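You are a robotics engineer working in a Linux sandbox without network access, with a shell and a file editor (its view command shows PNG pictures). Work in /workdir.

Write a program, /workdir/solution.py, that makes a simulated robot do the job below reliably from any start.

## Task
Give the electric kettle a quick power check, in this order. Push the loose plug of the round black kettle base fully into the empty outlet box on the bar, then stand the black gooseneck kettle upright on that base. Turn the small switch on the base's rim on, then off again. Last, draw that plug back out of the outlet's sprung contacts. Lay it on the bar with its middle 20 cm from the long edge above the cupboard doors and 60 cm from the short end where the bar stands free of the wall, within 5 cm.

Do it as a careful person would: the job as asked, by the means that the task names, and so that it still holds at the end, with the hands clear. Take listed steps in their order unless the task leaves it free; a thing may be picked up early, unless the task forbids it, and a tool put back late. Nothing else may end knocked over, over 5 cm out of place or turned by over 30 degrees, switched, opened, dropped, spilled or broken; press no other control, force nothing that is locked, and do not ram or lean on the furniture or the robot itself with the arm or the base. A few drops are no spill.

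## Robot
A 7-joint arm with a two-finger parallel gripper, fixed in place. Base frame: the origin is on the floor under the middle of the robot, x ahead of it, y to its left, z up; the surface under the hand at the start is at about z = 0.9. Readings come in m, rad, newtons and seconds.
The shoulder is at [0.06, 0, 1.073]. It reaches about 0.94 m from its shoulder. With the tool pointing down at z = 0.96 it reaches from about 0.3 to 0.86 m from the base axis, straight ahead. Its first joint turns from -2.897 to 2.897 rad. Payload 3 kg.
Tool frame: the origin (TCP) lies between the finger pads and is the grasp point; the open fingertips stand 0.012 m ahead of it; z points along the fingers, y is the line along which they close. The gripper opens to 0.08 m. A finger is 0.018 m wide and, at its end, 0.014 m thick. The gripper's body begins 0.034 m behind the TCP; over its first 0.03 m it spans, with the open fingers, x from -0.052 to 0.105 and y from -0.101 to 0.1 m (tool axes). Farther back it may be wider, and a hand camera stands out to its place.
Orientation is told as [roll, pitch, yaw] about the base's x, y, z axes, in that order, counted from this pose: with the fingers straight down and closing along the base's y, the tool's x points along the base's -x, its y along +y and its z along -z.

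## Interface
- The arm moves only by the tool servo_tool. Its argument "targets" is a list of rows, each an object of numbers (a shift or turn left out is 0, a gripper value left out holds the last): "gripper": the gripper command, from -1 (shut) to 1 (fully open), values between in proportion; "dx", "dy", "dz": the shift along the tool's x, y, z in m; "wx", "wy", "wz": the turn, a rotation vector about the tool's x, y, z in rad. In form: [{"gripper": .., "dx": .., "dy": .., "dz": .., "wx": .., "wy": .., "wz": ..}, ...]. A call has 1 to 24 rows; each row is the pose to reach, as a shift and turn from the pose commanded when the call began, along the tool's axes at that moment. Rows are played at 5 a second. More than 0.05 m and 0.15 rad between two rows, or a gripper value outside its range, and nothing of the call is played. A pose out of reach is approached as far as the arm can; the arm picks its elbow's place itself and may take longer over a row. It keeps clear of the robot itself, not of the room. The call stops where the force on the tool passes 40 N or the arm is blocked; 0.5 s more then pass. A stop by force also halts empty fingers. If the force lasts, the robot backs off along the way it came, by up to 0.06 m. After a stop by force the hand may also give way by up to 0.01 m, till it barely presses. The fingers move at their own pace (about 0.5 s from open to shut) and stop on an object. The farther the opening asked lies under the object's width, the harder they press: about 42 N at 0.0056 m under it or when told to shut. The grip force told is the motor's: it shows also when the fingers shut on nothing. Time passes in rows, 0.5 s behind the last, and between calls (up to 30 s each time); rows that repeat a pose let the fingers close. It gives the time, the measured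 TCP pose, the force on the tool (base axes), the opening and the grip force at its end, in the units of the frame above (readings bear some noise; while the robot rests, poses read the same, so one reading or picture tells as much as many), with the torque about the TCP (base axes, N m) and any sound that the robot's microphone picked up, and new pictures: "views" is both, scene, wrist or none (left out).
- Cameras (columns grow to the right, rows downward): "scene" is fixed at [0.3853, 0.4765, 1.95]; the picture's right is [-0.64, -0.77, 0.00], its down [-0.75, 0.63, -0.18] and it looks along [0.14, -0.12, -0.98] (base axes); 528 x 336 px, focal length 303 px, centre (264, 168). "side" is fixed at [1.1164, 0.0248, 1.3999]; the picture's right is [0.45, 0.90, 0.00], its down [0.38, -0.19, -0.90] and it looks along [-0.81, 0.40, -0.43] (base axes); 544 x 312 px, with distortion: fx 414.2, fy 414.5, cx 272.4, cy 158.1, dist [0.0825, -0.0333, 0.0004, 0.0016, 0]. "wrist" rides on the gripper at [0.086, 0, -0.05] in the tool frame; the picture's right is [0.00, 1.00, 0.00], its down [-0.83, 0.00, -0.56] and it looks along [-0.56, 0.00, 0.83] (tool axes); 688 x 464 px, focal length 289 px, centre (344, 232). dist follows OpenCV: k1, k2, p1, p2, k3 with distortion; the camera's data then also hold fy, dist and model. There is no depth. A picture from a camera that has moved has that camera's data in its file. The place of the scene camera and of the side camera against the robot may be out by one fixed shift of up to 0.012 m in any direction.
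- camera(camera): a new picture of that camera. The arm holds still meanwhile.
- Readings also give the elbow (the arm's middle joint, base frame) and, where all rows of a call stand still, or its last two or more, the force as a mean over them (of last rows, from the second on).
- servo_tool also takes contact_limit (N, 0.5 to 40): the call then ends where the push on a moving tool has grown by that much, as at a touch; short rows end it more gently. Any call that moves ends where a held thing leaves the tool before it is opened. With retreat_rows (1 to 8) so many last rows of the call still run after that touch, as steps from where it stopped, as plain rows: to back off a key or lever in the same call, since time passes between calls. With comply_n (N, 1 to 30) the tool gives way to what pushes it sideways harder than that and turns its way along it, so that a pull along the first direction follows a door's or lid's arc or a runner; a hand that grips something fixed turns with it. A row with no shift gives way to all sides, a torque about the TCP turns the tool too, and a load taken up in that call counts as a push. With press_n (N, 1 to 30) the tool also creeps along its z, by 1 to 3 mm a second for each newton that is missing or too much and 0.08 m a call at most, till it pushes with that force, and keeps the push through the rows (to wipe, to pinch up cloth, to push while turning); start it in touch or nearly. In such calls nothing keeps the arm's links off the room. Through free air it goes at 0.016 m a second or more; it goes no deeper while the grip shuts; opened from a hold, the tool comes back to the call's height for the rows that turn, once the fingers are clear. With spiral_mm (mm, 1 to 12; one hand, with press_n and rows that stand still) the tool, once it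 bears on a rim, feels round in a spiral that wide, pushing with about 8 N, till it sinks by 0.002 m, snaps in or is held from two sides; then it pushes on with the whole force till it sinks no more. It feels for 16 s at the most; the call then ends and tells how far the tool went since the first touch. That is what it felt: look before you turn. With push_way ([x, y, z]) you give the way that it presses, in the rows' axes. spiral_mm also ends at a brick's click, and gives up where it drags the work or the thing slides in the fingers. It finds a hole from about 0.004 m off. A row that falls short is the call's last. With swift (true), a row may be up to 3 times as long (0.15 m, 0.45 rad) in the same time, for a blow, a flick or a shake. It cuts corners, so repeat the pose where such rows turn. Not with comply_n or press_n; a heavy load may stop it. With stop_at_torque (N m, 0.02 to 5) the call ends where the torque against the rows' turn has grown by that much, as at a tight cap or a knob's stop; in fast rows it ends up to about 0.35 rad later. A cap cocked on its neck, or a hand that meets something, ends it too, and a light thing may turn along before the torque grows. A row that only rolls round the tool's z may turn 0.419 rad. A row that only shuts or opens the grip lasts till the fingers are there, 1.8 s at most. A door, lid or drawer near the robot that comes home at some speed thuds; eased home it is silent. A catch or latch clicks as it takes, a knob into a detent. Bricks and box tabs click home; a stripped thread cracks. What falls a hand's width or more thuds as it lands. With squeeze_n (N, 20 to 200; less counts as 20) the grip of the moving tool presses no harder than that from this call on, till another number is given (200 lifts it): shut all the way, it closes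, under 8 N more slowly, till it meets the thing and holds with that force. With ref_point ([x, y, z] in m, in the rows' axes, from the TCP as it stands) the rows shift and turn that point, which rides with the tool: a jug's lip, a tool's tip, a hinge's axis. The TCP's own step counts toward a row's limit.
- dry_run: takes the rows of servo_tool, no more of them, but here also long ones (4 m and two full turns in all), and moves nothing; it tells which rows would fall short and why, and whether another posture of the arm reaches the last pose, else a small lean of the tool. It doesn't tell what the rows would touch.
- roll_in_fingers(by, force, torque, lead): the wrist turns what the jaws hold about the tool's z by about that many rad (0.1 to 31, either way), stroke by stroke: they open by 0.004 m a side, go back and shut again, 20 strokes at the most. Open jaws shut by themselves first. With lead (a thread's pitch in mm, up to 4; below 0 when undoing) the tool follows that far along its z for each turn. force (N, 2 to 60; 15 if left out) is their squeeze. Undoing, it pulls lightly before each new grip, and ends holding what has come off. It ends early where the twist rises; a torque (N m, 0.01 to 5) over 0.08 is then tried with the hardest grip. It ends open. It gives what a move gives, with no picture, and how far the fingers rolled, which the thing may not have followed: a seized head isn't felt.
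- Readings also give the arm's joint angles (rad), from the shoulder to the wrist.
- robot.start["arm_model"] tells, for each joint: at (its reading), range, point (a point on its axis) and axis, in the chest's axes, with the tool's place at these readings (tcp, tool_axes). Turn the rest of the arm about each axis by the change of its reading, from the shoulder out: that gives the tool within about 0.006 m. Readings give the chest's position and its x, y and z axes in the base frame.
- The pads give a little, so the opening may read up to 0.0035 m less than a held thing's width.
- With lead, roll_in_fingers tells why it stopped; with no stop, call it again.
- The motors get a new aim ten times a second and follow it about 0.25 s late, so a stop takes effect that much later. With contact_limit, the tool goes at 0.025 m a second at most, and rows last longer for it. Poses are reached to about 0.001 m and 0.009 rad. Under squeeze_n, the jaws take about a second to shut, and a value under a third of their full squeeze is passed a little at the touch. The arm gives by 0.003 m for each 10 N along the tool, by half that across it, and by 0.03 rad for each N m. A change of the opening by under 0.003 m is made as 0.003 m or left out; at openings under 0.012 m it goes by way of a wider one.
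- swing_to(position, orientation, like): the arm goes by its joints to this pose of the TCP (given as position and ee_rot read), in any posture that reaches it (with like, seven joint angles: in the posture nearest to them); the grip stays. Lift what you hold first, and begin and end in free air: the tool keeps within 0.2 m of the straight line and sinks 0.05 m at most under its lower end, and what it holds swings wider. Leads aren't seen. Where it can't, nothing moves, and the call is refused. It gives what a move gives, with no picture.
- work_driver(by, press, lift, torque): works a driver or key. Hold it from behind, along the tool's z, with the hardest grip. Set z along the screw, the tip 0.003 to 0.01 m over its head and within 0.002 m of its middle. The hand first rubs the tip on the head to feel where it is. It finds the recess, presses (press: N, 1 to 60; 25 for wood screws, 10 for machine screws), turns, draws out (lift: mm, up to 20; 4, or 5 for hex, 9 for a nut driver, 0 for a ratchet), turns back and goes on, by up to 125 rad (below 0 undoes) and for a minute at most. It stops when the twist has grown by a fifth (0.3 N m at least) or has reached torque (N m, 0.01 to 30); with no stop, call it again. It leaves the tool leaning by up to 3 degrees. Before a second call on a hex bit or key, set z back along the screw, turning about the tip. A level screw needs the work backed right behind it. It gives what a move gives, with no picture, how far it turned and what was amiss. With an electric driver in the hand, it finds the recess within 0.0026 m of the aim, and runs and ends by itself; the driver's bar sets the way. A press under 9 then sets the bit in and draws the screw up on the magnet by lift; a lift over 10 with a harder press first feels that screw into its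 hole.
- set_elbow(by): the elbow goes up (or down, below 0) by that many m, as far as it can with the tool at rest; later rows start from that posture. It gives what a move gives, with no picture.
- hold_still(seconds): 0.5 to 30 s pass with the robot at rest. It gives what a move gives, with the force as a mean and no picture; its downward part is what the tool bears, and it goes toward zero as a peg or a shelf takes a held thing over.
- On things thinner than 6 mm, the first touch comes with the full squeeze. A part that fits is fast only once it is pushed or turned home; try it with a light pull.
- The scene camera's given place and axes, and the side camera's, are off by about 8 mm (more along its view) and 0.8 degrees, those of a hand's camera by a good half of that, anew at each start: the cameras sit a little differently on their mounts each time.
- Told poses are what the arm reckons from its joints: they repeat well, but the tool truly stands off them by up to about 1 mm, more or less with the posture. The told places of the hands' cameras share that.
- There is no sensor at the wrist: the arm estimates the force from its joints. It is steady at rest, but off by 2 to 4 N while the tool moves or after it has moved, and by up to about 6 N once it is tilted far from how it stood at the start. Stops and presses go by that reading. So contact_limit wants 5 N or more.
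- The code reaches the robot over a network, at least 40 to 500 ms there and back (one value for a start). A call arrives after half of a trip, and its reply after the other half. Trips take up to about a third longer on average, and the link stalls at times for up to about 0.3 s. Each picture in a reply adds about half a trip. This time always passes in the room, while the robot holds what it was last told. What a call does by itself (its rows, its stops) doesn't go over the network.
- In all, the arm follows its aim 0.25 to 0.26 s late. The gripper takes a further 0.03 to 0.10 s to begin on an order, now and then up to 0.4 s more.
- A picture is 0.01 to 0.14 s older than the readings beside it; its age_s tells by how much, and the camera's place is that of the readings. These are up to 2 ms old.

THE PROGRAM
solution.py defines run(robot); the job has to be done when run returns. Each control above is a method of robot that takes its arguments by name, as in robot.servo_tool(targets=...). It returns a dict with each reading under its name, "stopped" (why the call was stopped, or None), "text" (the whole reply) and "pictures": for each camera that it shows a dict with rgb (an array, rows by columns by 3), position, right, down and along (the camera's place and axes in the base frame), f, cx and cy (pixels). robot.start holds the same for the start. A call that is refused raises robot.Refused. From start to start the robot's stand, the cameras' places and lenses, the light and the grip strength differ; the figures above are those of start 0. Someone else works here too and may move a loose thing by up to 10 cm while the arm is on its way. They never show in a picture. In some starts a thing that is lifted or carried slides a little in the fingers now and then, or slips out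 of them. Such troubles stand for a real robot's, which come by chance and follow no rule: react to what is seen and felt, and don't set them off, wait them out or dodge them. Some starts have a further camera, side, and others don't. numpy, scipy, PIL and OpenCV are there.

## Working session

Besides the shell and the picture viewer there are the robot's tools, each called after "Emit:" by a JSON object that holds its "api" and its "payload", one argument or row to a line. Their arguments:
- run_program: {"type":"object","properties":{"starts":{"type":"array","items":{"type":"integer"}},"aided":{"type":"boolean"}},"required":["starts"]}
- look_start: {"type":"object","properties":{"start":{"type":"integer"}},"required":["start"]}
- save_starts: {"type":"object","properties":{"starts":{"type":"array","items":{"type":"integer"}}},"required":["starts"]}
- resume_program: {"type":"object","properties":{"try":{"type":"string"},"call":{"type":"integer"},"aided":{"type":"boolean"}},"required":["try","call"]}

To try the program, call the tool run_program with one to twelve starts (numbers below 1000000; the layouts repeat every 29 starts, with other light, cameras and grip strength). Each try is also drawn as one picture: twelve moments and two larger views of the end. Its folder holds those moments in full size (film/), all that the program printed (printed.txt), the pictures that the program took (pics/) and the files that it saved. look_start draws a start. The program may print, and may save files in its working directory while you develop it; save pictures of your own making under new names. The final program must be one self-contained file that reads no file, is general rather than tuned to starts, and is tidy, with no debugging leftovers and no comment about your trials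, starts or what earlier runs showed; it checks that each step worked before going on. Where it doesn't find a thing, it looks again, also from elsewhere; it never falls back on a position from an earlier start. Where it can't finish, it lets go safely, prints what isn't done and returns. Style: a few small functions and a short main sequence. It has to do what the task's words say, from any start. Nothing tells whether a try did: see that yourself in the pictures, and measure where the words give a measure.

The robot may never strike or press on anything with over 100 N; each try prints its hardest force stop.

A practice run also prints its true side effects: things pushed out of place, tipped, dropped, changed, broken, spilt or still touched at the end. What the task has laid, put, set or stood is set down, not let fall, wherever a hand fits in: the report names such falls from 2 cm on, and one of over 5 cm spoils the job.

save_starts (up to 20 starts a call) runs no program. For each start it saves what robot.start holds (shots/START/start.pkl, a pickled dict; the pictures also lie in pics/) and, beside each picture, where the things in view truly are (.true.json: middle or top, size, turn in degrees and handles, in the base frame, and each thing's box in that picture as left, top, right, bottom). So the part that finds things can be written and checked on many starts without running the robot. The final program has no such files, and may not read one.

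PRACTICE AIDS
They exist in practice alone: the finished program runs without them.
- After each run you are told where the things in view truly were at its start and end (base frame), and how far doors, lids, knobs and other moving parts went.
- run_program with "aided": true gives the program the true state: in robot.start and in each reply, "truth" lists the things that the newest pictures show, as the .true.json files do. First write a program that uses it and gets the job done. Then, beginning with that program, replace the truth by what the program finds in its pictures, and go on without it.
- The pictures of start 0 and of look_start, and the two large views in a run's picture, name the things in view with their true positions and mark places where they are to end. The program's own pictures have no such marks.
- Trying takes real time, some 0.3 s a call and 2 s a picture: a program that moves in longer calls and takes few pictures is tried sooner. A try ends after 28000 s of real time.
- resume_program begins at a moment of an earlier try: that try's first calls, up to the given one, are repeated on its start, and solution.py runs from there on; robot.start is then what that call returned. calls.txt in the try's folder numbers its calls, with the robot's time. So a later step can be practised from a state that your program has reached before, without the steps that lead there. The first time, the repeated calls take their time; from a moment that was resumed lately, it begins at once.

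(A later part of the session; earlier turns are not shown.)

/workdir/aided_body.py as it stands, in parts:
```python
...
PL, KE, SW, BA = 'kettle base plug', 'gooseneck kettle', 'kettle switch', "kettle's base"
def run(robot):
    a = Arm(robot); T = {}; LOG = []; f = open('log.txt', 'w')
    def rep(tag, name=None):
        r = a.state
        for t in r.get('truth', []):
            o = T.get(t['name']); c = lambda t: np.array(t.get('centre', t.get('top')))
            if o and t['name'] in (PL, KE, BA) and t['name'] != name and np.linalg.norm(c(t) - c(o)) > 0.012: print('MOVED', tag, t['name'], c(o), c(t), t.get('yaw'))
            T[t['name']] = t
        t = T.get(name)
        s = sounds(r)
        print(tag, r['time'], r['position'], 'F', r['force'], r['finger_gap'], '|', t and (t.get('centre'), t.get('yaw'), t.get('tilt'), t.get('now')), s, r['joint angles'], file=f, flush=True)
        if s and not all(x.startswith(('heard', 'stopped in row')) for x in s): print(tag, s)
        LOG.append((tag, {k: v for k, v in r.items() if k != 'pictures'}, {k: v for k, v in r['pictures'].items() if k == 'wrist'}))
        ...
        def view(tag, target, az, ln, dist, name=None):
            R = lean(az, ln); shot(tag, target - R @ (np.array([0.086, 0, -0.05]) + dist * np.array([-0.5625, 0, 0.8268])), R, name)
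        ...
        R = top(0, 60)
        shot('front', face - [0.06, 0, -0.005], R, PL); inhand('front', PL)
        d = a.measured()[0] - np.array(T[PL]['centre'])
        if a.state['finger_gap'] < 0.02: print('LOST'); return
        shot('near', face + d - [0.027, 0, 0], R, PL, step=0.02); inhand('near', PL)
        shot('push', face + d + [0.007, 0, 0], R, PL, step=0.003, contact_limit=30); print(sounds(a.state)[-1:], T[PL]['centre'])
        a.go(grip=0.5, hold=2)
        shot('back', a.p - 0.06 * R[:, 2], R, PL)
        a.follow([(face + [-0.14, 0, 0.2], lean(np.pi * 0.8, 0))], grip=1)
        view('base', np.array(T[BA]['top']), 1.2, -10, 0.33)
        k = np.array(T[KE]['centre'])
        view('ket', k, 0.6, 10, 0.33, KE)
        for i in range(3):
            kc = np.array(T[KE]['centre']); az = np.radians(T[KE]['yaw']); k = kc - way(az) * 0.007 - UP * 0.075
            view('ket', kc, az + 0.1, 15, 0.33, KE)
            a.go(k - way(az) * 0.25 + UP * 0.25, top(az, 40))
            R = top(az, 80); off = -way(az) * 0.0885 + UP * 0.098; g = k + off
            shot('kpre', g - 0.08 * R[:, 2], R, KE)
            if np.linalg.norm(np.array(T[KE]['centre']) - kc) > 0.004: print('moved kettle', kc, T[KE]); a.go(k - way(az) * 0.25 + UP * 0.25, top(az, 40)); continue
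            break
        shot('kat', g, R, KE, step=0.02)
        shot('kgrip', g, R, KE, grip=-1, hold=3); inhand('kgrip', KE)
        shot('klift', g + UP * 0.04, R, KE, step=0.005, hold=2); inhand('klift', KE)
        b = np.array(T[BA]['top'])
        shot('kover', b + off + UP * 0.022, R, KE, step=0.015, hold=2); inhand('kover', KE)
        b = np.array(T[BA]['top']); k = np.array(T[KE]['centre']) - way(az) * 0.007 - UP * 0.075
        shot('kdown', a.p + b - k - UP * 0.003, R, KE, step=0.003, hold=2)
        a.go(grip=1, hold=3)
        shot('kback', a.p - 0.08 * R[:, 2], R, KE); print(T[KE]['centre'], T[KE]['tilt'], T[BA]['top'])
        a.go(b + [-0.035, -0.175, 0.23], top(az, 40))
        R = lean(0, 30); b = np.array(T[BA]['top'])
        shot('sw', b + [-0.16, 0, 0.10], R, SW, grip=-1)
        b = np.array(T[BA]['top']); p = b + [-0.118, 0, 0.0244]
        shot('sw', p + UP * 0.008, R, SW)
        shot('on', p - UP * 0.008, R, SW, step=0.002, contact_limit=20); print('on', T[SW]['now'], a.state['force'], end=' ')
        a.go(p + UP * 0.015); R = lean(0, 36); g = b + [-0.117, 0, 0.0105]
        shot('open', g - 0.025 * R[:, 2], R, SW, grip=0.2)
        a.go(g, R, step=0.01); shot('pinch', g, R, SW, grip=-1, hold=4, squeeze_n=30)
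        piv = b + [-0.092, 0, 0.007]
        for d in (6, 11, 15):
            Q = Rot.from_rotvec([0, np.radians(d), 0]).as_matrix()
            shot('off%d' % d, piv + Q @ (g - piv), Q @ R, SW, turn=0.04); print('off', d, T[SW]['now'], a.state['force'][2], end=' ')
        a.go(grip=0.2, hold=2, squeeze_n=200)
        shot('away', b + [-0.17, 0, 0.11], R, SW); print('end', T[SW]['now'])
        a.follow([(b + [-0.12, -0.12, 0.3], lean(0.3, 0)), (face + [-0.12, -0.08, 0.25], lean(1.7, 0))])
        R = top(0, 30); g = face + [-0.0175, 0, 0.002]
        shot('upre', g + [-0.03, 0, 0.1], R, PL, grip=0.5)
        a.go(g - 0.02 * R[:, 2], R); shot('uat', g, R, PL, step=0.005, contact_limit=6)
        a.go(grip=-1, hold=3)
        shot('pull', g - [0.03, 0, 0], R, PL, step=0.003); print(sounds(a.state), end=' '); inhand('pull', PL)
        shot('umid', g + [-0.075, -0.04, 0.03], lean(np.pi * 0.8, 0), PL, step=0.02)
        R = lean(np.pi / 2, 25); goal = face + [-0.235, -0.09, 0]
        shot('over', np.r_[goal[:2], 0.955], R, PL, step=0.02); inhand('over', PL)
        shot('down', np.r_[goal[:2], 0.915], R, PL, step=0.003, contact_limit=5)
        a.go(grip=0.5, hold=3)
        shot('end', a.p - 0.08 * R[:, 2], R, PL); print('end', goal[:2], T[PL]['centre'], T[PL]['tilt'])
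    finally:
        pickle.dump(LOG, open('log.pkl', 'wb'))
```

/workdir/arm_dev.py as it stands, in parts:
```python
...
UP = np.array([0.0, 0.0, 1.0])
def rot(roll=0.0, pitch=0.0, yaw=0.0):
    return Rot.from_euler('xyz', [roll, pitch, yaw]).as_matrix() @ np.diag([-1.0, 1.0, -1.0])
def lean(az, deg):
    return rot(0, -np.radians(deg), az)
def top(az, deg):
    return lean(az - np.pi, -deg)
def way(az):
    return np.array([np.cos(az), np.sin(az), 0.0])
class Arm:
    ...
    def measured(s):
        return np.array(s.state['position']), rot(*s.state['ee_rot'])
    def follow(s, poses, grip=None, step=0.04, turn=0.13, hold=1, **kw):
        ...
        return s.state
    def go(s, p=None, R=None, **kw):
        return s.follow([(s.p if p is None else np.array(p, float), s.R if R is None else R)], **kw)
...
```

Emit:
{"api": "run_program", "payload": {
  "starts": [3,4,5],
  "aided": true
}}

```text
start 3: the program ran to its end; ended at 121 s after 60 calls; force stops 0; side effects: grinder is still touched; picture: runs/014_start3/film.png
truly, at the start (base frame, m): kettle base plug middle [0.65, 0.281, 0.921], turned 180.0 degrees; socket middle [0.776, 0.34, 0.962], turned -90.0 degrees; gooseneck kettle middle [0.47, 0.707, 0.975], turned 90.0 degrees; kettle's base top [0.485, 0.425, 0.918], turned 90.0 degrees; kettle switch middle [0.377, 0.425, 0.925], turned to -0.0 degrees (shut 0.0, open 14.0); hopper lid middle [0.535, -0.16, 1.256], turned 90.0 degrees; grinder switch middle [0.438, -0.16, 1.102], turned to 0.0 degrees (shut 0.0, open 60.0); burr grinder middle [0.513, -0.16, 1.074], turned 90.0 degrees; steel grounds cup middle [0.47, -0.16, 0.957], turned 90.0 degrees; dosing cup middle [0.4, -0.03, 0.925], turned 90.0 degrees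; dial middle [0.4, -0.29, 0.948], turned to 0.0 degrees (shut 0.0, open 355.0); kitchen timer middle [0.4, -0.29, 0.917], turned -100.0 degrees; burr grinder cord middle [0.683, -0.038, 0.906]; lid middle [0.72, -0.275, 1.017], turned -90.0 degrees; burr grinder plug middle [0.762, 0.02, 0.962], turned -90.0 degrees
truly, at the end (base frame, m): kettle base plug middle [0.762, 0.34, 0.962], turned -90.0 degrees; socket middle [0.776, 0.34, 0.962], turned -90.0 degrees; gooseneck kettle middle [0.47, 0.742, 0.975], turned 91.0 degrees; kettle's base top [0.491, 0.426, 0.918], turned 87.0 degrees; kettle switch middle [0.383, 0.431, 0.925], turned to -0.0 degrees (shut 0.0, open 14.0); kettle base cord middle [0.672, 0.377, 0.91]; kettle base middle [0.473, 0.427, 0.912], turned 87.0 degrees; burr grinder plug middle [0.762, 0.02, 0.962], turned -90.0 degrees; mug middle [0.72, 0.57, 0.947], turned -70.0 degrees; burr grinder cord middle [0.697, -0.044, 0.906]; dosing cup middle [0.4, -0.03, 0.925], turned 90.0 degrees; mug middle [0.75, 0.7, 0.947], turned -120.0 degrees
truly, parts that move: kettle switch turns from 0 (shut) to 14 (open) degrees: -0 at the start, -0 to -0 on the way, -0 at the end; grinder switch turns from 0 (shut) to 60 (open) degrees: 0 at the start, 0 to 0 on the way, 0 at the end; dial turns from 0 (shut) to 355 (open) degrees: 0 at the start, 0 to 0 on the way, 0 at the end
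s the arm can: row 3 (row 3: joint 2,', 'the forearm leant on something, up to 22 N', 'hardest press of base, trunk or arm so far: 35 N', 'stops so far: 8']
off 6 -0.0 1.9 off11 ['out of reach, approached as far as the arm can: row 3 (row 3: joint 2,', 'the forearm leant on something, up to 16 N', 'hardest press of base, trunk or arm so far: 35 N', 'stops so far: 8']
off 11 -0.0 4.0 off15 ['out of reach, approached as far as the arm can: row 3 (row 3: joint 7 ', 'the forearm leant on something, up to 21 N', 'hardest press of base, trunk or arm so far: 35 N', 'stops so far: 8']
off 15 -0.0 2.4 away ['out of reach, approached as far as the arm can: row 1 (row 1: joint 2,', 'the forearm leant on something, up to 33 N', 'hardest press of base, trunk or arm so far: 35 N', 'stops so far: 9', 'stopped in row 2: the arm was blocked (forearm on something outside); ']
end -0.0
upre ['the forearm leant on something, up to 34 N', 'hardest press of base, trunk or arm so far: 35 N', 'stops so far: 10', 'stopped in row 2: the arm was blocked; the commanded pose is now the m']
uat ['the forearm leant on something, up to 26 N', 'hardest press of base, trunk or arm so far: 35 N', 'stops so far: 12', 'stopped in row 7: the arm was blocked; the commanded pose is now the m']
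pull ['the forearm leant on something, up to 27 N', 'hardest press of base, trunk or arm so far: 35 N', 'stops so far: 13', 'stopped in row 20: the arm was blocked (forearm on something outside);']
['the forearm leant on something, up to 27 N', 'hardest press of base, trunk or arm so far: 35 N', 'stops so far: 13', 'stopped in row 20: the arm was blocked (forearm on something outside);'] pull [ 45. 130.  89.] -90.0 90 0.0 ; umid ['the forearm leant on something, up to 15 N', 'hardest press of base, trunk or arm so far: 35 N', 'stops so far: 13']
over ['the forearm leant on something, up to 61 N', 'hardest press of base, trunk or arm so far: 58 N', 'stops so far: 14', 'stopped in row 3: the arm was blocked (forearm on something outside); ']
over [  48. -116.   31.] -90.0 90 0.0 ; down ['the forearm leant on something, up to 34 N', 'hardest press of base, trunk or arm so far: 58 N', 'stops so far: 15', 'stopped in row 4: the arm was blocked (forearm on something outside); ']
end ['the forearm leant on something, up to 23 N', 'hardest press of base, trunk or arm so far: 58 N', 'stops so far: 16', 'stopped in row 3: the arm was blocked (forearm on something outside); ']
end [0.53 0.25] [0.762, 0.34, 0.962] 90

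start 4: the program ran to its end; ended at 123 s after 58 calls; force stops 0; side effects: grinder was pushed out of place; grinder is still touched; picture: runs/014_start4/film.png
truly, at the start (base frame, m): kettle base plug middle [0.6, 0.33, 0.921], turned 180.0 degrees; socket middle [0.726, 0.39, 0.962], turned -90.0 degrees; gooseneck kettle middle [0.42, 0.757, 0.975], turned 90.0 degrees; kettle's base top [0.435, 0.475, 0.918], turned 90.0 degrees; kettle switch middle [0.327, 0.475, 0.925], turned to -0.0 degrees (shut 0.0, open 14.0); hopper lid middle [0.485, -0.11, 1.256], turned 90.0 degrees; grinder switch middle [0.388, -0.11, 1.102], turned to 0.0 degrees (shut 0.0, open 60.0); burr grinder middle [0.463, -0.11, 1.074], turned 90.0 degrees; dosing cup middle [0.35, 0.02, 0.925], turned 90.0 degrees; steel grounds cup middle [0.42, -0.11, 0.957], turned 90.0 degrees; burr grinder plug middle [0.712, 0.07, 0.962], turned -90.0 degrees; burr grinder cord middle [0.633, 0.012, 0.906]; dial middle [0.35, -0.24, 0.948], turned to 0.0 degrees (shut 0.0, open 355.0)
truly, at the end (base frame, m): kettle base plug middle [0.712, 0.39, 0.962], turned -90.0 degrees; socket middle [0.726, 0.39, 0.962], turned -90.0 degrees; gooseneck kettle middle [0.42, 0.757, 0.975], turned 90.0 degrees; kettle's base top [0.437, 0.474, 0.918], turned 89.0 degrees; kettle switch middle [0.329, 0.476, 0.925], turned to -0.0 degrees (shut 0.0, open 14.0); kettle base cord middle [0.62, 0.427, 0.911]; kettle base middle [0.419, 0.475, 0.912], turned 89.0 degrees; mug middle [0.67, 0.62, 0.947], turned -70.0 degrees; burr grinder plug middle [0.712, 0.07, 0.962], turned -90.0 degrees; burr grinder cord middle [0.678, 0.007, 0.906]; mug middle [0.7, 0.75, 0.947],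 turned -120.0 degrees; kettle lid middle [0.42, 0.75, 1.059], turned 90.0 degrees
truly, parts that move: kettle switch turns from 0 (shut) to 14 (open) degrees: -0 at the start, -0 to -0 on the way, -0 at the end; grinder switch turns from 0 (shut) to 60 (open) degrees: 0 at the start, 0 to 0 on the way, 0 at the end; dial turns from 0 (shut) to 355 (open) degrees: 0 at the start, 0 to 0 on the way, 0 at the end
n row 6: the arm was blocked; the commanded pose is now the m']
pinch ['out of reach, approached as far as the arm can: row 1 (row 1: joint 7 ', 'hardest press of base, trunk or arm so far: 42 N', 'stops so far: 12']
off6 ['out of reach, approached as far as the arm can: row 2 (row 2: joint 7 ', 'hardest press of base, trunk or arm so far: 42 N', 'stops so far: 12']
off 6 -0.0 -0.8 off11 ['out of reach, approached as far as the arm can: row 2 (row 2: joint 7 ', 'hardest press of base, trunk or arm so far: 42 N', 'stops so far: 12']
off 11 -0.0 -0.7 off15 ['out of reach, approached as far as the arm can: row 2 (row 2: joint 7 ', 'hardest press of base, trunk or arm so far: 42 N', 'stops so far: 12']
off 15 -0.0 -0.7 away ['out of reach, approached as far as the arm can: row 1 (row 1: joint 7 ', 'hardest press of base, trunk or arm so far: 42 N', 'stops so far: 12']
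end -0.0
upre ['the forearm leant on something, up to 26 N', 'hardest press of base, trunk or arm so far: 42 N', 'stops so far: 12']
uat ['the forearm leant on something, up to 44 N', 'hardest press of base, trunk or arm so far: 44 N', 'stops so far: 14', 'stopped in row 8: the arm was blocked (forearm on something outside); ']
pull ['the forearm leant on something, up to 42 N', 'hardest press of base, trunk or arm so far: 44 N', 'stops so far: 15', 'stopped in row 5: the arm was blocked (forearm on something outside); ']
['the forearm leant on something, up to 42 N', 'hardest press of base, trunk or arm so far: 44 N', 'stops so far: 15', 'stopped in row 5: the arm was blocked (forearm on something outside); '] pull [-4.  3. 74.] -90.0 90 0.0 ; umid ['the forearm leant on something, up to 27 N', 'hardest press of base, trunk or arm so far: 44 N', 'stops so far: 16', 'stopped in row 4: the arm was blocked (forearm on something outside); ']
over ['the forearm leant on something, up to 23 N', 'hardest press of base, trunk or arm so far: 44 N', 'stops so far: 17', 'stopped in row 3: the arm was blocked (forearm on something outside); ']
over [ 38. -29.  73.] -90.0 90 0.0 ; down ['the forearm leant on something, up to 32 N', 'hardest press of base, trunk or arm so far: 44 N', 'stops so far: 18', 'stopped in row 8: the arm was blocked (forearm on something outside); ']
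end ['the forearm leant on something, up to 24 N', 'hardest press of base, trunk or arm so far: 44 N', 'stops so far: 19', 'stopped in row 4: the arm was blocked (forearm on something outside); ']
end [0.48 0.3 ] [0.712, 0.39, 0.962] 90

start 5: the program ran to its end; ended at 120 s after 60 calls; force stops 0; side effects: grinder was pushed out of place; picture: runs/014_start5/film.png
truly, at the start (base frame, m): kettle base plug middle [0.6, 0.28, 0.921], turned 180.0 degrees; socket middle [0.726, 0.34, 0.962], turned -90.0 degrees; gooseneck kettle middle [0.42, 0.707, 0.975], turned 90.0 degrees; kettle's base top [0.435, 0.425, 0.918], turned 90.0 degrees; kettle switch middle [0.327, 0.425, 0.925], turned to -0.0 degrees (shut 0.0, open 14.0); hopper lid middle [0.485, -0.16, 1.256], turned 90.0 degrees; dosing cup middle [0.35, -0.03, 0.925], turned 90.0 degrees; burr grinder middle [0.463, -0.16, 1.074], turned 90.0 degrees; steel grounds cup middle [0.42, -0.16, 0.957], turned 90.0 degrees; burr grinder plug middle [0.712, 0.02, 0.962], turned -90.0 degrees; kettle base middle [0.417, 0.425, 0.912], turned 90.0 degrees; burr grinder cord middle [0.633, -0.038, 0.906]; kettle base cord middle [0.585, 0.384, 0.928]
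truly, at the end (base frame, m): kettle base plug middle [0.712, 0.34, 0.962], turned -90.0 degrees; socket middle [0.726, 0.34, 0.962], turned -90.0 degrees; gooseneck kettle middle [0.42, 0.707, 0.975], turned 90.0 degrees; kettle's base top [0.436, 0.424, 0.918], turned 89.0 degrees; kettle switch middle [0.328, 0.426, 0.925], turned to -0.0 degrees (shut 0.0, open 14.0); kettle base cord middle [0.62, 0.377, 0.911]; kettle base middle [0.419, 0.425, 0.912], turned 89.0 degrees; burr grinder cord middle [0.654, -0.035, 0.906]; grinder switch middle [0.447, -0.097, 1.102], turned to 0.0 degrees (shut 0.0, open 60.0); mug middle [0.67, 0.57, 0.947], turned -70.0 degrees; dosing cup middle [0.35, -0.03, 0.925], turned 90.0 degrees; burr grinder middle [0.517, -0.12, 1.074], turned 72.0 degrees; steel grounds cup middle [0.474, -0.108, 0.957], turned 72.0 degrees; hopper lid middle [0.539, -0.128, 1.256], turned 72.0 degrees
truly, parts that move: kettle switch turns from 0 (shut) to 14 (open) degrees: -0 at the start, -0 to -0 on the way, -0 at the end; grinder switch turns from 0 (shut) to 60 (open) degrees: 0 at the start, 0 to 0 on the way, 0 at the end; dial turns from 0 (shut) to 355 (open) degrees: 0 at the start, 0 to 0 on the way, 0 at the end
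4', 'stopped in row 2: the arm was blocked; the commanded pose is now the m']
off6 ['the forearm leant on something, up to 31 N', 'hardest press of base, trunk or arm so far: 35 N', 'stops so far: 15', 'stopped in row 2: the arm was blocked (forearm on something outside); ']
off 6 -0.0 0.4 off11 ['the forearm leant on something, up to 37 N', 'hardest press of base, trunk or arm so far: 35 N', 'stops so far: 16', 'stopped in row 2: the arm was blocked (forearm on something outside); ']
off 11 -0.0 0.0 off15 ['the forearm leant on something, up to 31 N', 'hardest press of base, trunk or arm so far: 35 N', 'stops so far: 17', 'stopped in row 2: the arm was blocked; the commanded pose is now the m']
off 15 -0.0 -0.6 away ['out of reach, approached as far as the arm can: row 2 (row 2: joint 2,', 'the forearm leant on something, up to 27 N', 'hardest press of base, trunk or arm so far: 35 N', 'stops so far: 18', 'stopped in row 2: the arm was blocked (forearm on something outside); ']
end -0.0
upre ['the forearm leant on something, up to 25 N', 'hardest press of base, trunk or arm so far: 35 N', 'stops so far: 20', 'stopped in row 6: the arm was blocked (forearm on something outside); ']
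uat ['the forearm leant on something, up to 47 N', 'hardest press of base, trunk or arm so far: 47 N', 'stops so far: 22', 'stopped in row 5: the arm was blocked (forearm on something outside); ']
pull ['the forearm leant on something, up to 37 N', 'hardest press of base, trunk or arm so far: 47 N', 'stops so far: 23', 'stopped in row 11: the arm was blocked (forearm on something outside);']
['the forearm leant on something, up to 37 N', 'hardest press of base, trunk or arm so far: 47 N', 'stops so far: 23', 'stopped in row 11: the arm was blocked (forearm on something outside);'] pull [41.  2. 47.] -90.0 89 0.0 ; umid ['the forearm leant on something, up to 11 N', 'hardest press of base, trunk or arm so far: 47 N', 'stops so far: 23']
over ['the forearm leant on something, up to 23 N', 'hardest press of base, trunk or arm so far: 47 N', 'stops so far: 24', 'stopped in row 5: the arm was blocked; the commanded pose is now the m']
over [  32. -153.   20.] -90.0 89 0.0 ; down ['the forearm leant on something, up to 38 N', 'hardest press of base, trunk or arm so far: 47 N', 'stops so far: 25', 'stopped in row 5: the arm was blocked (forearm on something outside); ']
end ['hardest press of base, trunk or arm so far: 47 N', 'stops so far: 25']
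end [0.48 0.25] [0.712, 0.34, 0.962] 89
```

```bash
cd /workdir; for s in 3 4 5; do cut -c1-330 runs/014_start$s/log.txt | sed -n 17,24p; echo; done
```

```text
push 41.6 [0.7478, 0.3403, 0.9619] F [-26.9, -7.6, 6.5] 0.036 | ([0.762, 0.34, 0.962], -90.0, 90, None) ['heard: snap'] [0.716, 0.628, -0.323, 1.649, -1.74, 0.284, -0.993]
back 45.0 [0.7045, 0.3399, 0.9918] F [-0.4, -2.4, 1.1] 0.0601 | ([0.762, 0.34, 0.962], -90.0, 90, None) [] [0.773, 0.468, -0.325, 1.82, -1.782, 0.333, -0.967]
base 50.8 [0.464, 0.3696, 1.1545] F [0.5, -0.8, -1.4] 0.0799 | None [] [0.691, 0.058, 0.08, 1.754, -0.077, 1.489, -0.415]
ket 53.3 [0.3561, 0.6299, 1.1767] F [-1.0, -1.4, 1.2] 0.0799 | ([0.47, 0.707, 0.975], 90.0, 0, None) [] [1.037, 0.353, 0.15, 1.367, -0.155, 1.279, 0.606]
ket 55.9 [0.4846, 0.5532, 1.1646] F [-1.3, -0.1, 1.3] 0.0799 | ([0.47, 0.707, 0.975], 90.0, 0, None) [] [0.667, 0.335, 0.248, 1.449, 0.11, 1.178, -0.81]
kpre 64.9 [0.47, 0.5131, 1.0429] F [1.7, -3.3, 4.3] 0.0799 | ([0.47, 0.707, 0.975], 90.0, 0, None) ['the forearm leant on something, up to 20 N', 'stops so far: 1', 'stopped in row 6: the arm was blocked; the commanded pose is now the m'] [-0.504, 1.302, 1.358, 2.124, -1.227, 0.019, -3.358]
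kat 65.8 [0.4707, 0.5206, 1.0406] F [2.5, -4.8, 5.1] 0.0799 | ([0.47, 0.707, 0.975], 90.0, 0, None) ['the forearm leant on something, up to 11 N', 'stops so far: 2', 'stopped in row 2: the arm was blocked; the commanded pose is now the m'] [-0.48, 1.312, 1.351, 2.101, -1.23, 0.012, -3.363]
kgrip 67.2 [0.4711, 0.592, 1.0139] F [2.2, -1.9, 2.9] 0.0 | ([0.47, 0.731, 0.975], 91.0, 0, None) ['the wrist leant on something, up to 40 N', 'stops so far: 3', 'stopped in row 4: the arm was blocked (hand on something outside); the'] [-0.216, 1.4, 1.239, 1.866, -1.288, -0.173, -3.351]

push 45.2 [0.6985, 0.3907, 0.9633] F [-22.8, -7.0, 3.1] 0.036 | ([0.712, 0.39, 0.962], -90.0, 90, None) ['heard: snap'] [0.803, 0.567, -0.274, 1.737, -1.703, 0.4, -0.986]
back 49.0 [0.6553, 0.39, 0.9923] F [0.9, -1.0, -0.5] 0.06 | ([0.712, 0.39, 0.962], -90.0, 90, None) [] [0.852, 0.417, -0.265, 1.892, -1.707, 0.456, -0.988]
base 55.2 [0.4154, 0.4185, 1.1545] F [-0.7, -0.7, 0.4] 0.08 | None [] [0.799, 0.07, 0.089, 1.737, -0.058, 1.504, -0.3]
ket 58.0 [0.3072, 0.6803, 1.1776] F [-0.8, -0.1, 1.0] 0.08 | ([0.42, 0.757, 0.975], 90.0, 0, None) [] [1.155, 0.483, 0.134, 1.161, -0.175, 1.368, 0.695]
ket 60.8 [0.435, 0.6039, 1.1647] F [-0.1, -1.3, 0.8] 0.08 | ([0.42, 0.757, 0.975], 90.0, 0, None) [] [0.752, 0.379, 0.279, 1.393, 0.07, 1.178, -0.689]
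kpre 69.9 [0.4202, 0.5405, 1.0803] F [0.5, 0.8, -2.1] 0.08 | ([0.42, 0.757, 0.975], 90.0, 0, None) ['the forearm leant on something, up to 36 N', 'stops so far: 1', 'stopped in row 5: the arm was blocked (forearm on something outside); '] [-0.449, 0.925, 1.398, 2.185, -0.948, 0.056, -3.288]
kat 71.1 [0.422, 0.5431, 1.0789] F [0.9, 0.8, -1.2] 0.08 | ([0.42, 0.757, 0.975], 90.0, 0, None) ['the forearm leant on something, up to 43 N', 'hardest press of base, trunk or arm so far: 42 N', 'stops so far: 2', 'stopped in row 2: the arm was blocked (forearm on something outside); '] [-0.433, 0.922, 1.381, 2.176, -0.955, 0.0
kgrip 73.0 [0.4253, 0.5461, 1.0769] F [0.7, 0.8, -1.4] 0.0 | ([0.42, 0.757, 0.975], 90.0, 0, None) ['the forearm leant on something, up to 42 N', 'hardest press of base, trunk or arm so far: 42 N', 'stops so far: 3', 'stopped in row 2: the arm was blocked (forearm on something outside); '] [-0.414, 0.888, 1.361, 2.183, -0.841, -

push 41.9 [0.6974, 0.3396, 0.962] F [1.5, 1.6, 1.1] 0.036 | ([0.712, 0.34, 0.962], -90.0, 90, None) ['heard: snap', 'stopped in row 13: the force on the tool changed by as much as was ask'] [0.925, 0.538, -0.494, 1.82, -1.808, 0.284, -0.848]
back 45.0 [0.6465, 0.3402, 0.9914] F [3.3, 0.2, 0.3] 0.06 | ([0.712, 0.34, 0.962], -90.0, 89, None) [] [1.002, 0.358, -0.494, 2.002, -1.803, 0.367, -0.883]
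base 50.9 [0.4167, 0.3701, 1.1562] F [2.8, -0.1, 0.6] 0.08 | None [] [0.935, -0.042, -0.106, 1.869, -0.065, 1.482, -0.358]
ket 53.6 [0.3097, 0.6325, 1.178] F [1.2, 0.1, 0.1] 0.08 | ([0.42, 0.707, 0.975], 90.0, 0, None) [] [1.23, 0.302, -0.012, 1.429, -0.096, 1.278, 0.646]
ket 56.3 [0.4384, 0.5554, 1.1645] F [0.0, 0.4, 0.9] 0.08 | ([0.42, 0.707, 0.975], 90.0, 0, None) [] [0.892, 0.236, 0.044, 1.578, 0.182, 1.143, -0.794]
kpre 65.6 [0.4162, 0.5043, 1.0739] F [3.2, -0.1, 1.1] 0.08 | ([0.42, 0.707, 0.975], 90.0, 0, None) ['the forearm leant on something, up to 61 N', 'stops so far: 1', 'stopped in row 6: the arm was blocked (forearm on something outside); '] [2.58, -0.92, -1.724, 2.328, -0.819, -0.077, -3.452]
kat 66.8 [0.4159, 0.5042, 1.0746] F [3.1, -0.3, 0.3] 0.08 | ([0.42, 0.707, 0.975], 90.0, 0, None) ['the forearm leant on something, up to 14 N', 'stops so far: 2', 'stopped in row 1: the arm was blocked; the commanded pose is now the m'] [2.58, -0.944, -1.733, 2.3, -0.983, -0.051, -3.316]
kgrip 67.8 [0.4152, 0.5041, 1.0762] F [3.1, 1.2, -0.1] 0.08 | ([0.42, 0.707, 0.975], 90.0, 0, None) ['the forearm leant on something, up to 32 N', 'hardest press of base, trunk or arm so far: 31 N', 'stops so far: 3', 'stopped in row 1: the arm was blocked (forearm on something outside); '] [2.578, -0.944, -1.731, 2.295, -1.016,
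```

View /workdir/runs/014_start5/film.png

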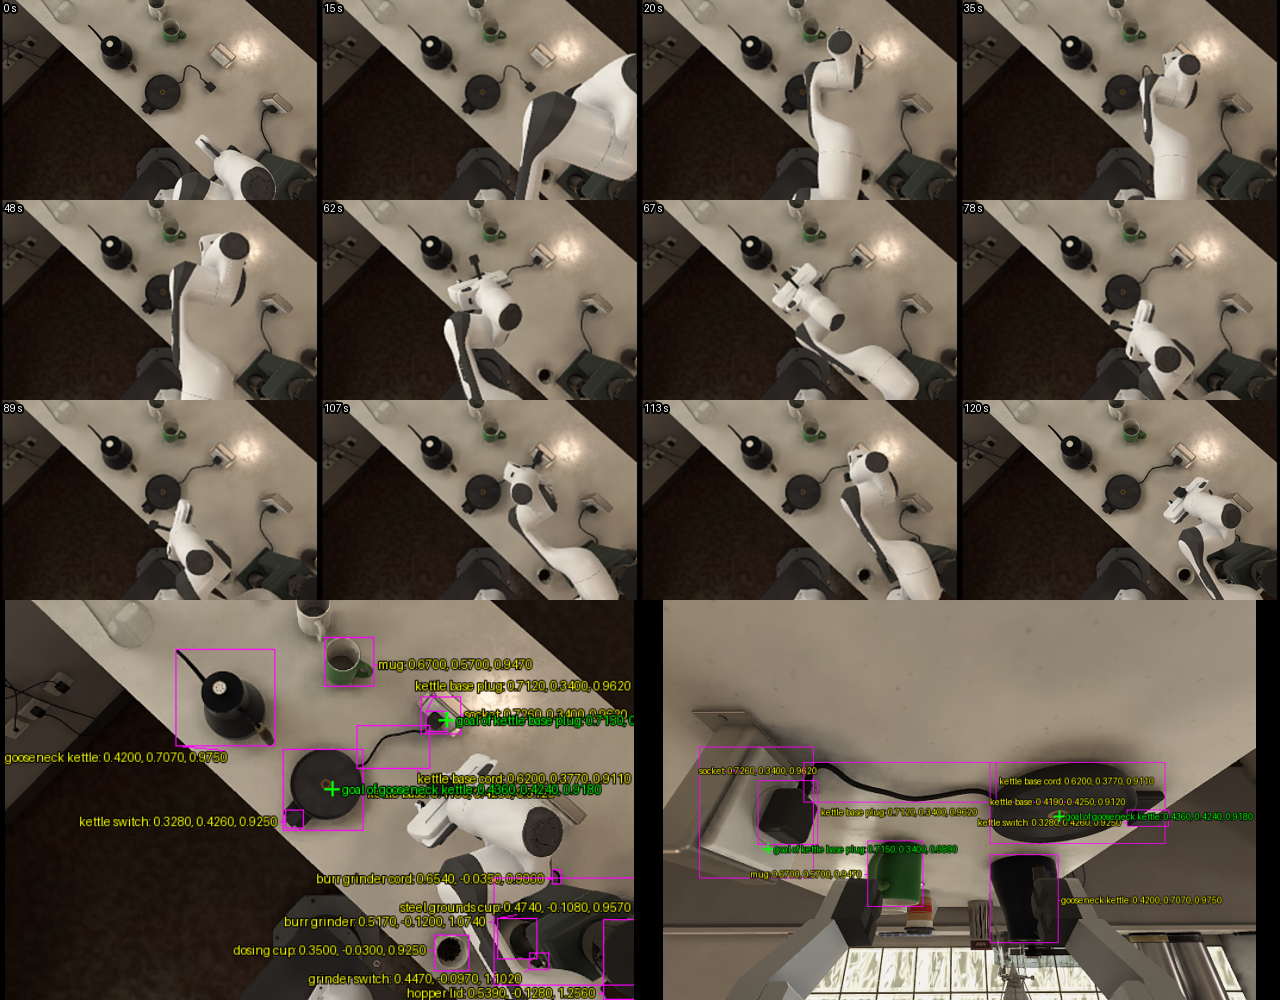

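```bash
cd /workdir; python - <<'E'
a=open('arm_dev.py').read(); b=open('aided_body.py').read()
a=a.replace("""    def go(s,""","""    def swing(s, p, R, wrist=None):
        az = np.arctan2(p[1], p[0]); rpy = Rot.from_matrix(R @ rot().T).as_euler('xyz')
        like = [az, 0.2, 0.0, 1.8, 0.0, 1.4, (az - rpy[2] + 0.8 + np.pi) % (2 * np.pi) - np.pi - 0.8]
        if wrist: like[4:] = wrist
        s.state = s.robot.swing_to(position=list(map(float, p)), orientation=rpy.tolist(), like=list(map(float, like)))
        s.p, s.R = np.array(p, float), R
        if s.state['stopped']: s.p, s.R = s.measured()
        return s.state
    def go(s,""")
open('arm_dev.py','w').write(a)
b=b.replace("if s and not all(x.startswith(('heard', 'stopped in row')) for x in s): print(tag, s)","if any(('leant' in x or 'blocked' in x or 'reach' in x) for x in s): print(tag, s); raise Stop")
b=b.replace("def run(robot):","class Stop(Exception): pass\ndef run(robot):").replace("    finally:","    except Stop: pass\n    finally:")
b=b.replace("""            view('ket', kc, az + 0.1, 15, 0.33, KE)
            a.go(k - way(az) * 0.25 + UP * 0.25, top(az, 40))""","""            view('ket', kc, az + 0.1, 15, 0.33, KE)
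            a.swing(k - way(az) * 0.22 + UP * 0.25, top(az, 65), [-2.4, 0.5, -0.6]); rep('swing')""")
b=b.replace("a.go(k - way(az) * 0.25 + UP * 0.25, top(az, 40)); continue","a.go(k - way(az) * 0.22 + UP * 0.25, top(az, 65)); a.swing(k - way(az) * 0.22 + UP * 0.27, lean(az, 0)); continue")
b=b.replace("a.go(b + [-0.035, -0.175, 0.23], top(az, 40))","a.go(b + [0, -0.2, 0.25], top(az, 65)); rep('kup'); a.swing(b + [-0.15, -0.05, 0.27], lean(0, 10)); rep('swing')")
b=b.replace("a.follow([(b + [-0.12, -0.12, 0.3], lean(0.3, 0)), (face + [-0.12, -0.08, 0.25], lean(1.7, 0))])","a.go(b + [-0.15, -0.05, 0.3], lean(0, 10)); a.swing(face + [-0.08, 0, 0.27], top(0, 20)); rep('swing')")
b=b.replace("a.follow([(face + [-0.14, 0, 0.2], lean(np.pi * 0.8, 0))], grip=1)","a.go(face + [-0.1, 0, 0.2], top(0, 40), grip=1); a.swing(face + [-0.2, 0, 0.27], lean(1.0, 0)); rep('swing')")
open('aided_body.py','w').write(b); open('solution.py','w').write(a+b)
E
```

```text
(no output)
```

Emit:
{"api": "run_program", "payload": {
  "starts": [3,4],
  "aided": true
}}

```text
start 3: the program ran to its end; ended at 64 s after 27 calls; force stops 0; side effects: none; picture: runs/015_start3/film.png
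truly, at the start (base frame, m): kettle base plug middle [0.65, 0.281, 0.921], turned 180.0 degrees; socket middle [0.776, 0.34, 0.962], turned -90.0 degrees; gooseneck kettle middle [0.47, 0.707, 0.975], turned 90.0 degrees; kettle's base top [0.485, 0.425, 0.918], turned 90.0 degrees; kettle switch middle [0.377, 0.425, 0.925], turned to -0.0 degrees (shut 0.0, open 14.0); hopper lid middle [0.535, -0.16, 1.256], turned 90.0 degrees; grinder switch middle [0.438, -0.16, 1.102], turned to 0.0 degrees (shut 0.0, open 60.0); burr grinder middle [0.513, -0.16, 1.074], turned 90.0 degrees; steel grounds cup middle [0.47, -0.16, 0.957], turned 90.0 degrees; dosing cup middle [0.4, -0.03, 0.925], turned 90.0 degrees; dial middle [0.4, -0.29, 0.948], turned to 0.0 degrees (shut 0.0, open 355.0); kitchen timer middle [0.4, -0.29, 0.917], turned -100.0 degrees; burr grinder cord middle [0.683, -0.038, 0.906]; lid middle [0.72, -0.275, 1.017], turned -90.0 degrees; burr grinder plug middle [0.762, 0.02, 0.962], turned -90.0 degrees
truly, at the end (base frame, m): kettle base plug middle [0.762, 0.34, 0.962], turned -90.0 degrees; socket middle [0.776, 0.34, 0.962], turned -90.0 degrees; gooseneck kettle middle [0.47, 0.707, 0.975], turned 90.0 degrees; kettle's base top [0.492, 0.43, 0.918], turned 86.0 degrees; kettle switch middle [0.385, 0.438, 0.925], turned to 0.0 degrees (shut 0.0, open 14.0); kettle base middle [0.475, 0.431, 0.912], turned 86.0 degrees; kettle lid middle [0.47, 0.7, 1.059], turned 90.0 degrees; mug middle [0.72, 0.57, 0.947], turned -70.0 degrees; kettle base cord middle [0.673, 0.378, 0.911]; mug middle [0.75, 0.7, 0.947], turned -120.0 degrees; teaspoon middle [0.77, 0.84, 0.907], turned 165.0 degrees
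truly, parts that move: kettle switch turns from 0 (shut) to 14 (open) degrees: -0 at the start, -0 to -0 on the way, 0 at the end; grinder switch turns from 0 (shut) to 60 (open) degrees: 0 at the start, 0 to 0 on the way, 0 at the end; dial turns from 0 (shut) to 355 (open) degrees: 0 at the start, 0 to 0 on the way, 0 at the end
lift [ 8.  0. 12.] 180.0 1 0.036 ; mid [ 8.  0. 13.] -126.0 31 0.036 ; front [ 8. -0. 12.] -90.0 91 0.0361 ; near [ 8.  0. 12.] -90.0 91 0.0361 ; ['heard: snap'] [0.762, 0.34, 0.962]
kpre ['the forearm leant on something, up to 35 N', 'stops so far: 1', 'stopped in row 5: the arm was blocked (forearm on something outside); ']

start 4: the program ran to its end; ended at 67 s after 27 calls; force stops 0; side effects: none; picture: runs/015_start4/film.png
truly, at the start (base frame, m): kettle base plug middle [0.6, 0.33, 0.921], turned 180.0 degrees; socket middle [0.726, 0.39, 0.962], turned -90.0 degrees; gooseneck kettle middle [0.42, 0.757, 0.975], turned 90.0 degrees; kettle's base top [0.435, 0.475, 0.918], turned 90.0 degrees; kettle switch middle [0.327, 0.475, 0.925], turned to -0.0 degrees (shut 0.0, open 14.0); hopper lid middle [0.485, -0.11, 1.256], turned 90.0 degrees; grinder switch middle [0.388, -0.11, 1.102], turned to 0.0 degrees (shut 0.0, open 60.0); burr grinder middle [0.463, -0.11, 1.074], turned 90.0 degrees; dosing cup middle [0.35, 0.02, 0.925], turned 90.0 degrees; steel grounds cup middle [0.42, -0.11, 0.957], turned 90.0 degrees; burr grinder plug middle [0.712, 0.07, 0.962], turned -90.0 degrees; burr grinder cord middle [0.633, 0.012, 0.906]; dial middle [0.35, -0.24, 0.948], turned to 0.0 degrees (shut 0.0, open 355.0)
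truly, at the end (base frame, m): kettle base plug middle [0.712, 0.39, 0.962], turned -90.0 degrees; socket middle [0.726, 0.39, 0.962], turned -90.0 degrees; gooseneck kettle middle [0.42, 0.757, 0.975], turned 90.0 degrees; kettle's base top [0.437, 0.474, 0.918], turned 89.0 degrees; kettle switch middle [0.329, 0.476, 0.925], turned to -0.0 degrees (shut 0.0, open 14.0); kettle base middle [0.419, 0.475, 0.912], turned 89.0 degrees; kettle lid middle [0.42, 0.75, 1.059], turned 90.0 degrees; mug middle [0.67, 0.62, 0.947], turned -70.0 degrees; kettle base cord middle [0.62, 0.427, 0.911]; mug middle [0.7, 0.75, 0.947], turned -120.0 degrees
truly, parts that move: kettle switch turns from 0 (shut) to 14 (open) degrees: -0 at the start, -0 to -0 on the way, -0 at the end; grinder switch turns from 0 (shut) to 60 (open) degrees: 0 at the start, 0 to 0 on the way, 0 at the end; dial turns from 0 (shut) to 355 (open) degrees: 0 at the start, 0 to 0 on the way, 0 at the end
lift [ 7.  1. 13.] 180.0 1 0.036 ; mid [ 7.  0. 13.] -127.0 31 0.036 ; front [ 7.  1. 13.] -90.0 91 0.036 ; near [ 6.  1. 13.] -90.0 91 0.036 ; ['stopped in row 13: the force on the tool changed by as much as was ask'] [0.712, 0.39, 0.962]
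kpre ['the forearm leant on something, up to 144 N', 'hardest press of base, trunk or arm so far: 80 N', 'stops so far: 1', 'stopped in row 4: the arm was blocked (forearm on something outside); ']
```

```bash
cd /workdir; for s in 3 4; do cut -c1-330 runs/015_start$s/log.txt | tail -6; echo; done; python - <<'E'
import pickle
L=pickle.load(open('runs/015_start4/log.pkl','rb'))
print(L[-2][1]['text']); print(L[-1][1]['text'])
E
```

```text
swing 51.3 [0.5656, 0.3403, 1.2314] F [0.8, -0.9, 0.3] 0.0799 | None [] [0.654, 0.171, -0.07, 1.436, 0.01, 1.538, -0.415]
base 52.9 [0.4645, 0.3696, 1.1548] F [0.1, -0.5, -0.2] 0.0799 | None [] [0.744, 0.058, 0.024, 1.754, -0.077, 1.489, -0.419]
ket 55.4 [0.3573, 0.6303, 1.1774] F [-0.4, -1.3, 1.1] 0.0799 | ([0.47, 0.707, 0.975], 90.0, 0, None) [] [1.018, 0.356, 0.173, 1.361, -0.162, 1.281, 0.609]
ket 58.0 [0.4855, 0.5539, 1.1648] F [0.5, -1.0, -0.8] 0.0799 | ([0.47, 0.707, 0.975], 90.0, 0, None) [] [0.648, 0.344, 0.272, 1.438, 0.099, 1.187, -0.805]
swing 62.4 [0.4704, 0.4798, 1.15] F [0.5, -0.7, 4.0] 0.0799 | None [] [-0.297, 0.691, 1.159, 1.611, -2.58, -0.578, -1.438]
kpre 64.0 [0.4733, 0.5298, 1.0287] F [1.9, -4.0, 4.8] 0.0799 | ([0.47, 0.707, 0.975], 90.0, 0, None) ['the forearm leant on something, up to 35 N', 'stops so far: 1', 'stopped in row 5: the arm was blocked (forearm on something outside); '] [-0.318, 1.314, 1.267, 1.724, -2.41, -0.265, -2.162]

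swing 53.7 [0.515, 0.39, 1.2321] F [0.9, -0.5, 0.2] 0.08 | None [] [0.773, 0.134, -0.07, 1.484, 0.005, 1.524, -0.297]
base 55.5 [0.4154, 0.4185, 1.1551] F [-1.1, -0.9, 0.1] 0.08 | None [] [0.859, 0.066, 0.03, 1.74, -0.056, 1.499, -0.304]
ket 58.3 [0.3065, 0.6796, 1.1766] F [-0.1, 0.3, 0.9] 0.08 | ([0.42, 0.757, 0.975], 90.0, 0, None) [] [1.152, 0.48, 0.141, 1.171, -0.178, 1.363, 0.7]
ket 61.1 [0.4355, 0.6041, 1.1648] F [-0.3, -1.4, 0.5] 0.08 | ([0.42, 0.757, 0.975], 90.0, 0, None) [] [0.75, 0.379, 0.284, 1.395, 0.059, 1.176, -0.684]
swing 65.0 [0.42, 0.53, 1.1498] F [0.8, 1.3, -1.5] 0.08 | None [] [-0.075, 0.492, 0.89, 1.742, -2.096, -0.56, -1.751]
kpre 66.4 [0.4197, 0.5552, 1.0861] F [-0.2, 2.0, -0.8] 0.08 | ([0.42, 0.757, 0.975], 90.0, 0, None) ['the forearm leant on something, up to 144 N', 'hardest press of base, trunk or arm so far: 80 N', 'stops so far: 1', 'stopped in row 4: the arm was blocked (forearm on something outside); '] [-0.271, 0.929, 1.211, 1.89, -1.986, 

time: 61.1
position: [0.4355, 0.6041, 1.1648]
ee_rot: [-0.002, -0.262, 1.671]
force: [-0.3, -1.4, 0.5]
ft_torque: [0.3, -0.11, 0.05]
finger_gap: 0.08
grip_force: 0.1
joint angles: [0.75, 0.379, 0.284, 1.395, 0.059, 1.176, -0.684]
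elbow: [0.1841, 0.1471, 1.337]
joints allow a turn about the tool's z of: [2.793, -3.316]
chest position: [0.0001, -0.0002, 1.0731]
chest axes: [[1.0, -0.0001, 0.0], [0.0001, 1.0, 0.0], [0.0, 0.0, 1.0]]
time: 65.0
position: [0.42, 0.53, 1.1498]
ee_rot: [0.007, 1.133, -1.562]
force: [0.8, 1.3, -1.5]
ft_torque: [0.41, -0.08, 0.13]
finger_gap: 0.08
grip_force: 0.0
joint angles: [-0.075, 0.492, 0.89, 1.742, -2.096, -0.56, -1.751]
elbow: [0.2599, 0.049, 1.3271]
chest position: [0.0001, -0.0003, 1.0731]
chest axes: [[1.0, -0.0001, 0.0], [0.0001, 1.0, 0.0], [0.0, 0.0, 1.0]]
```

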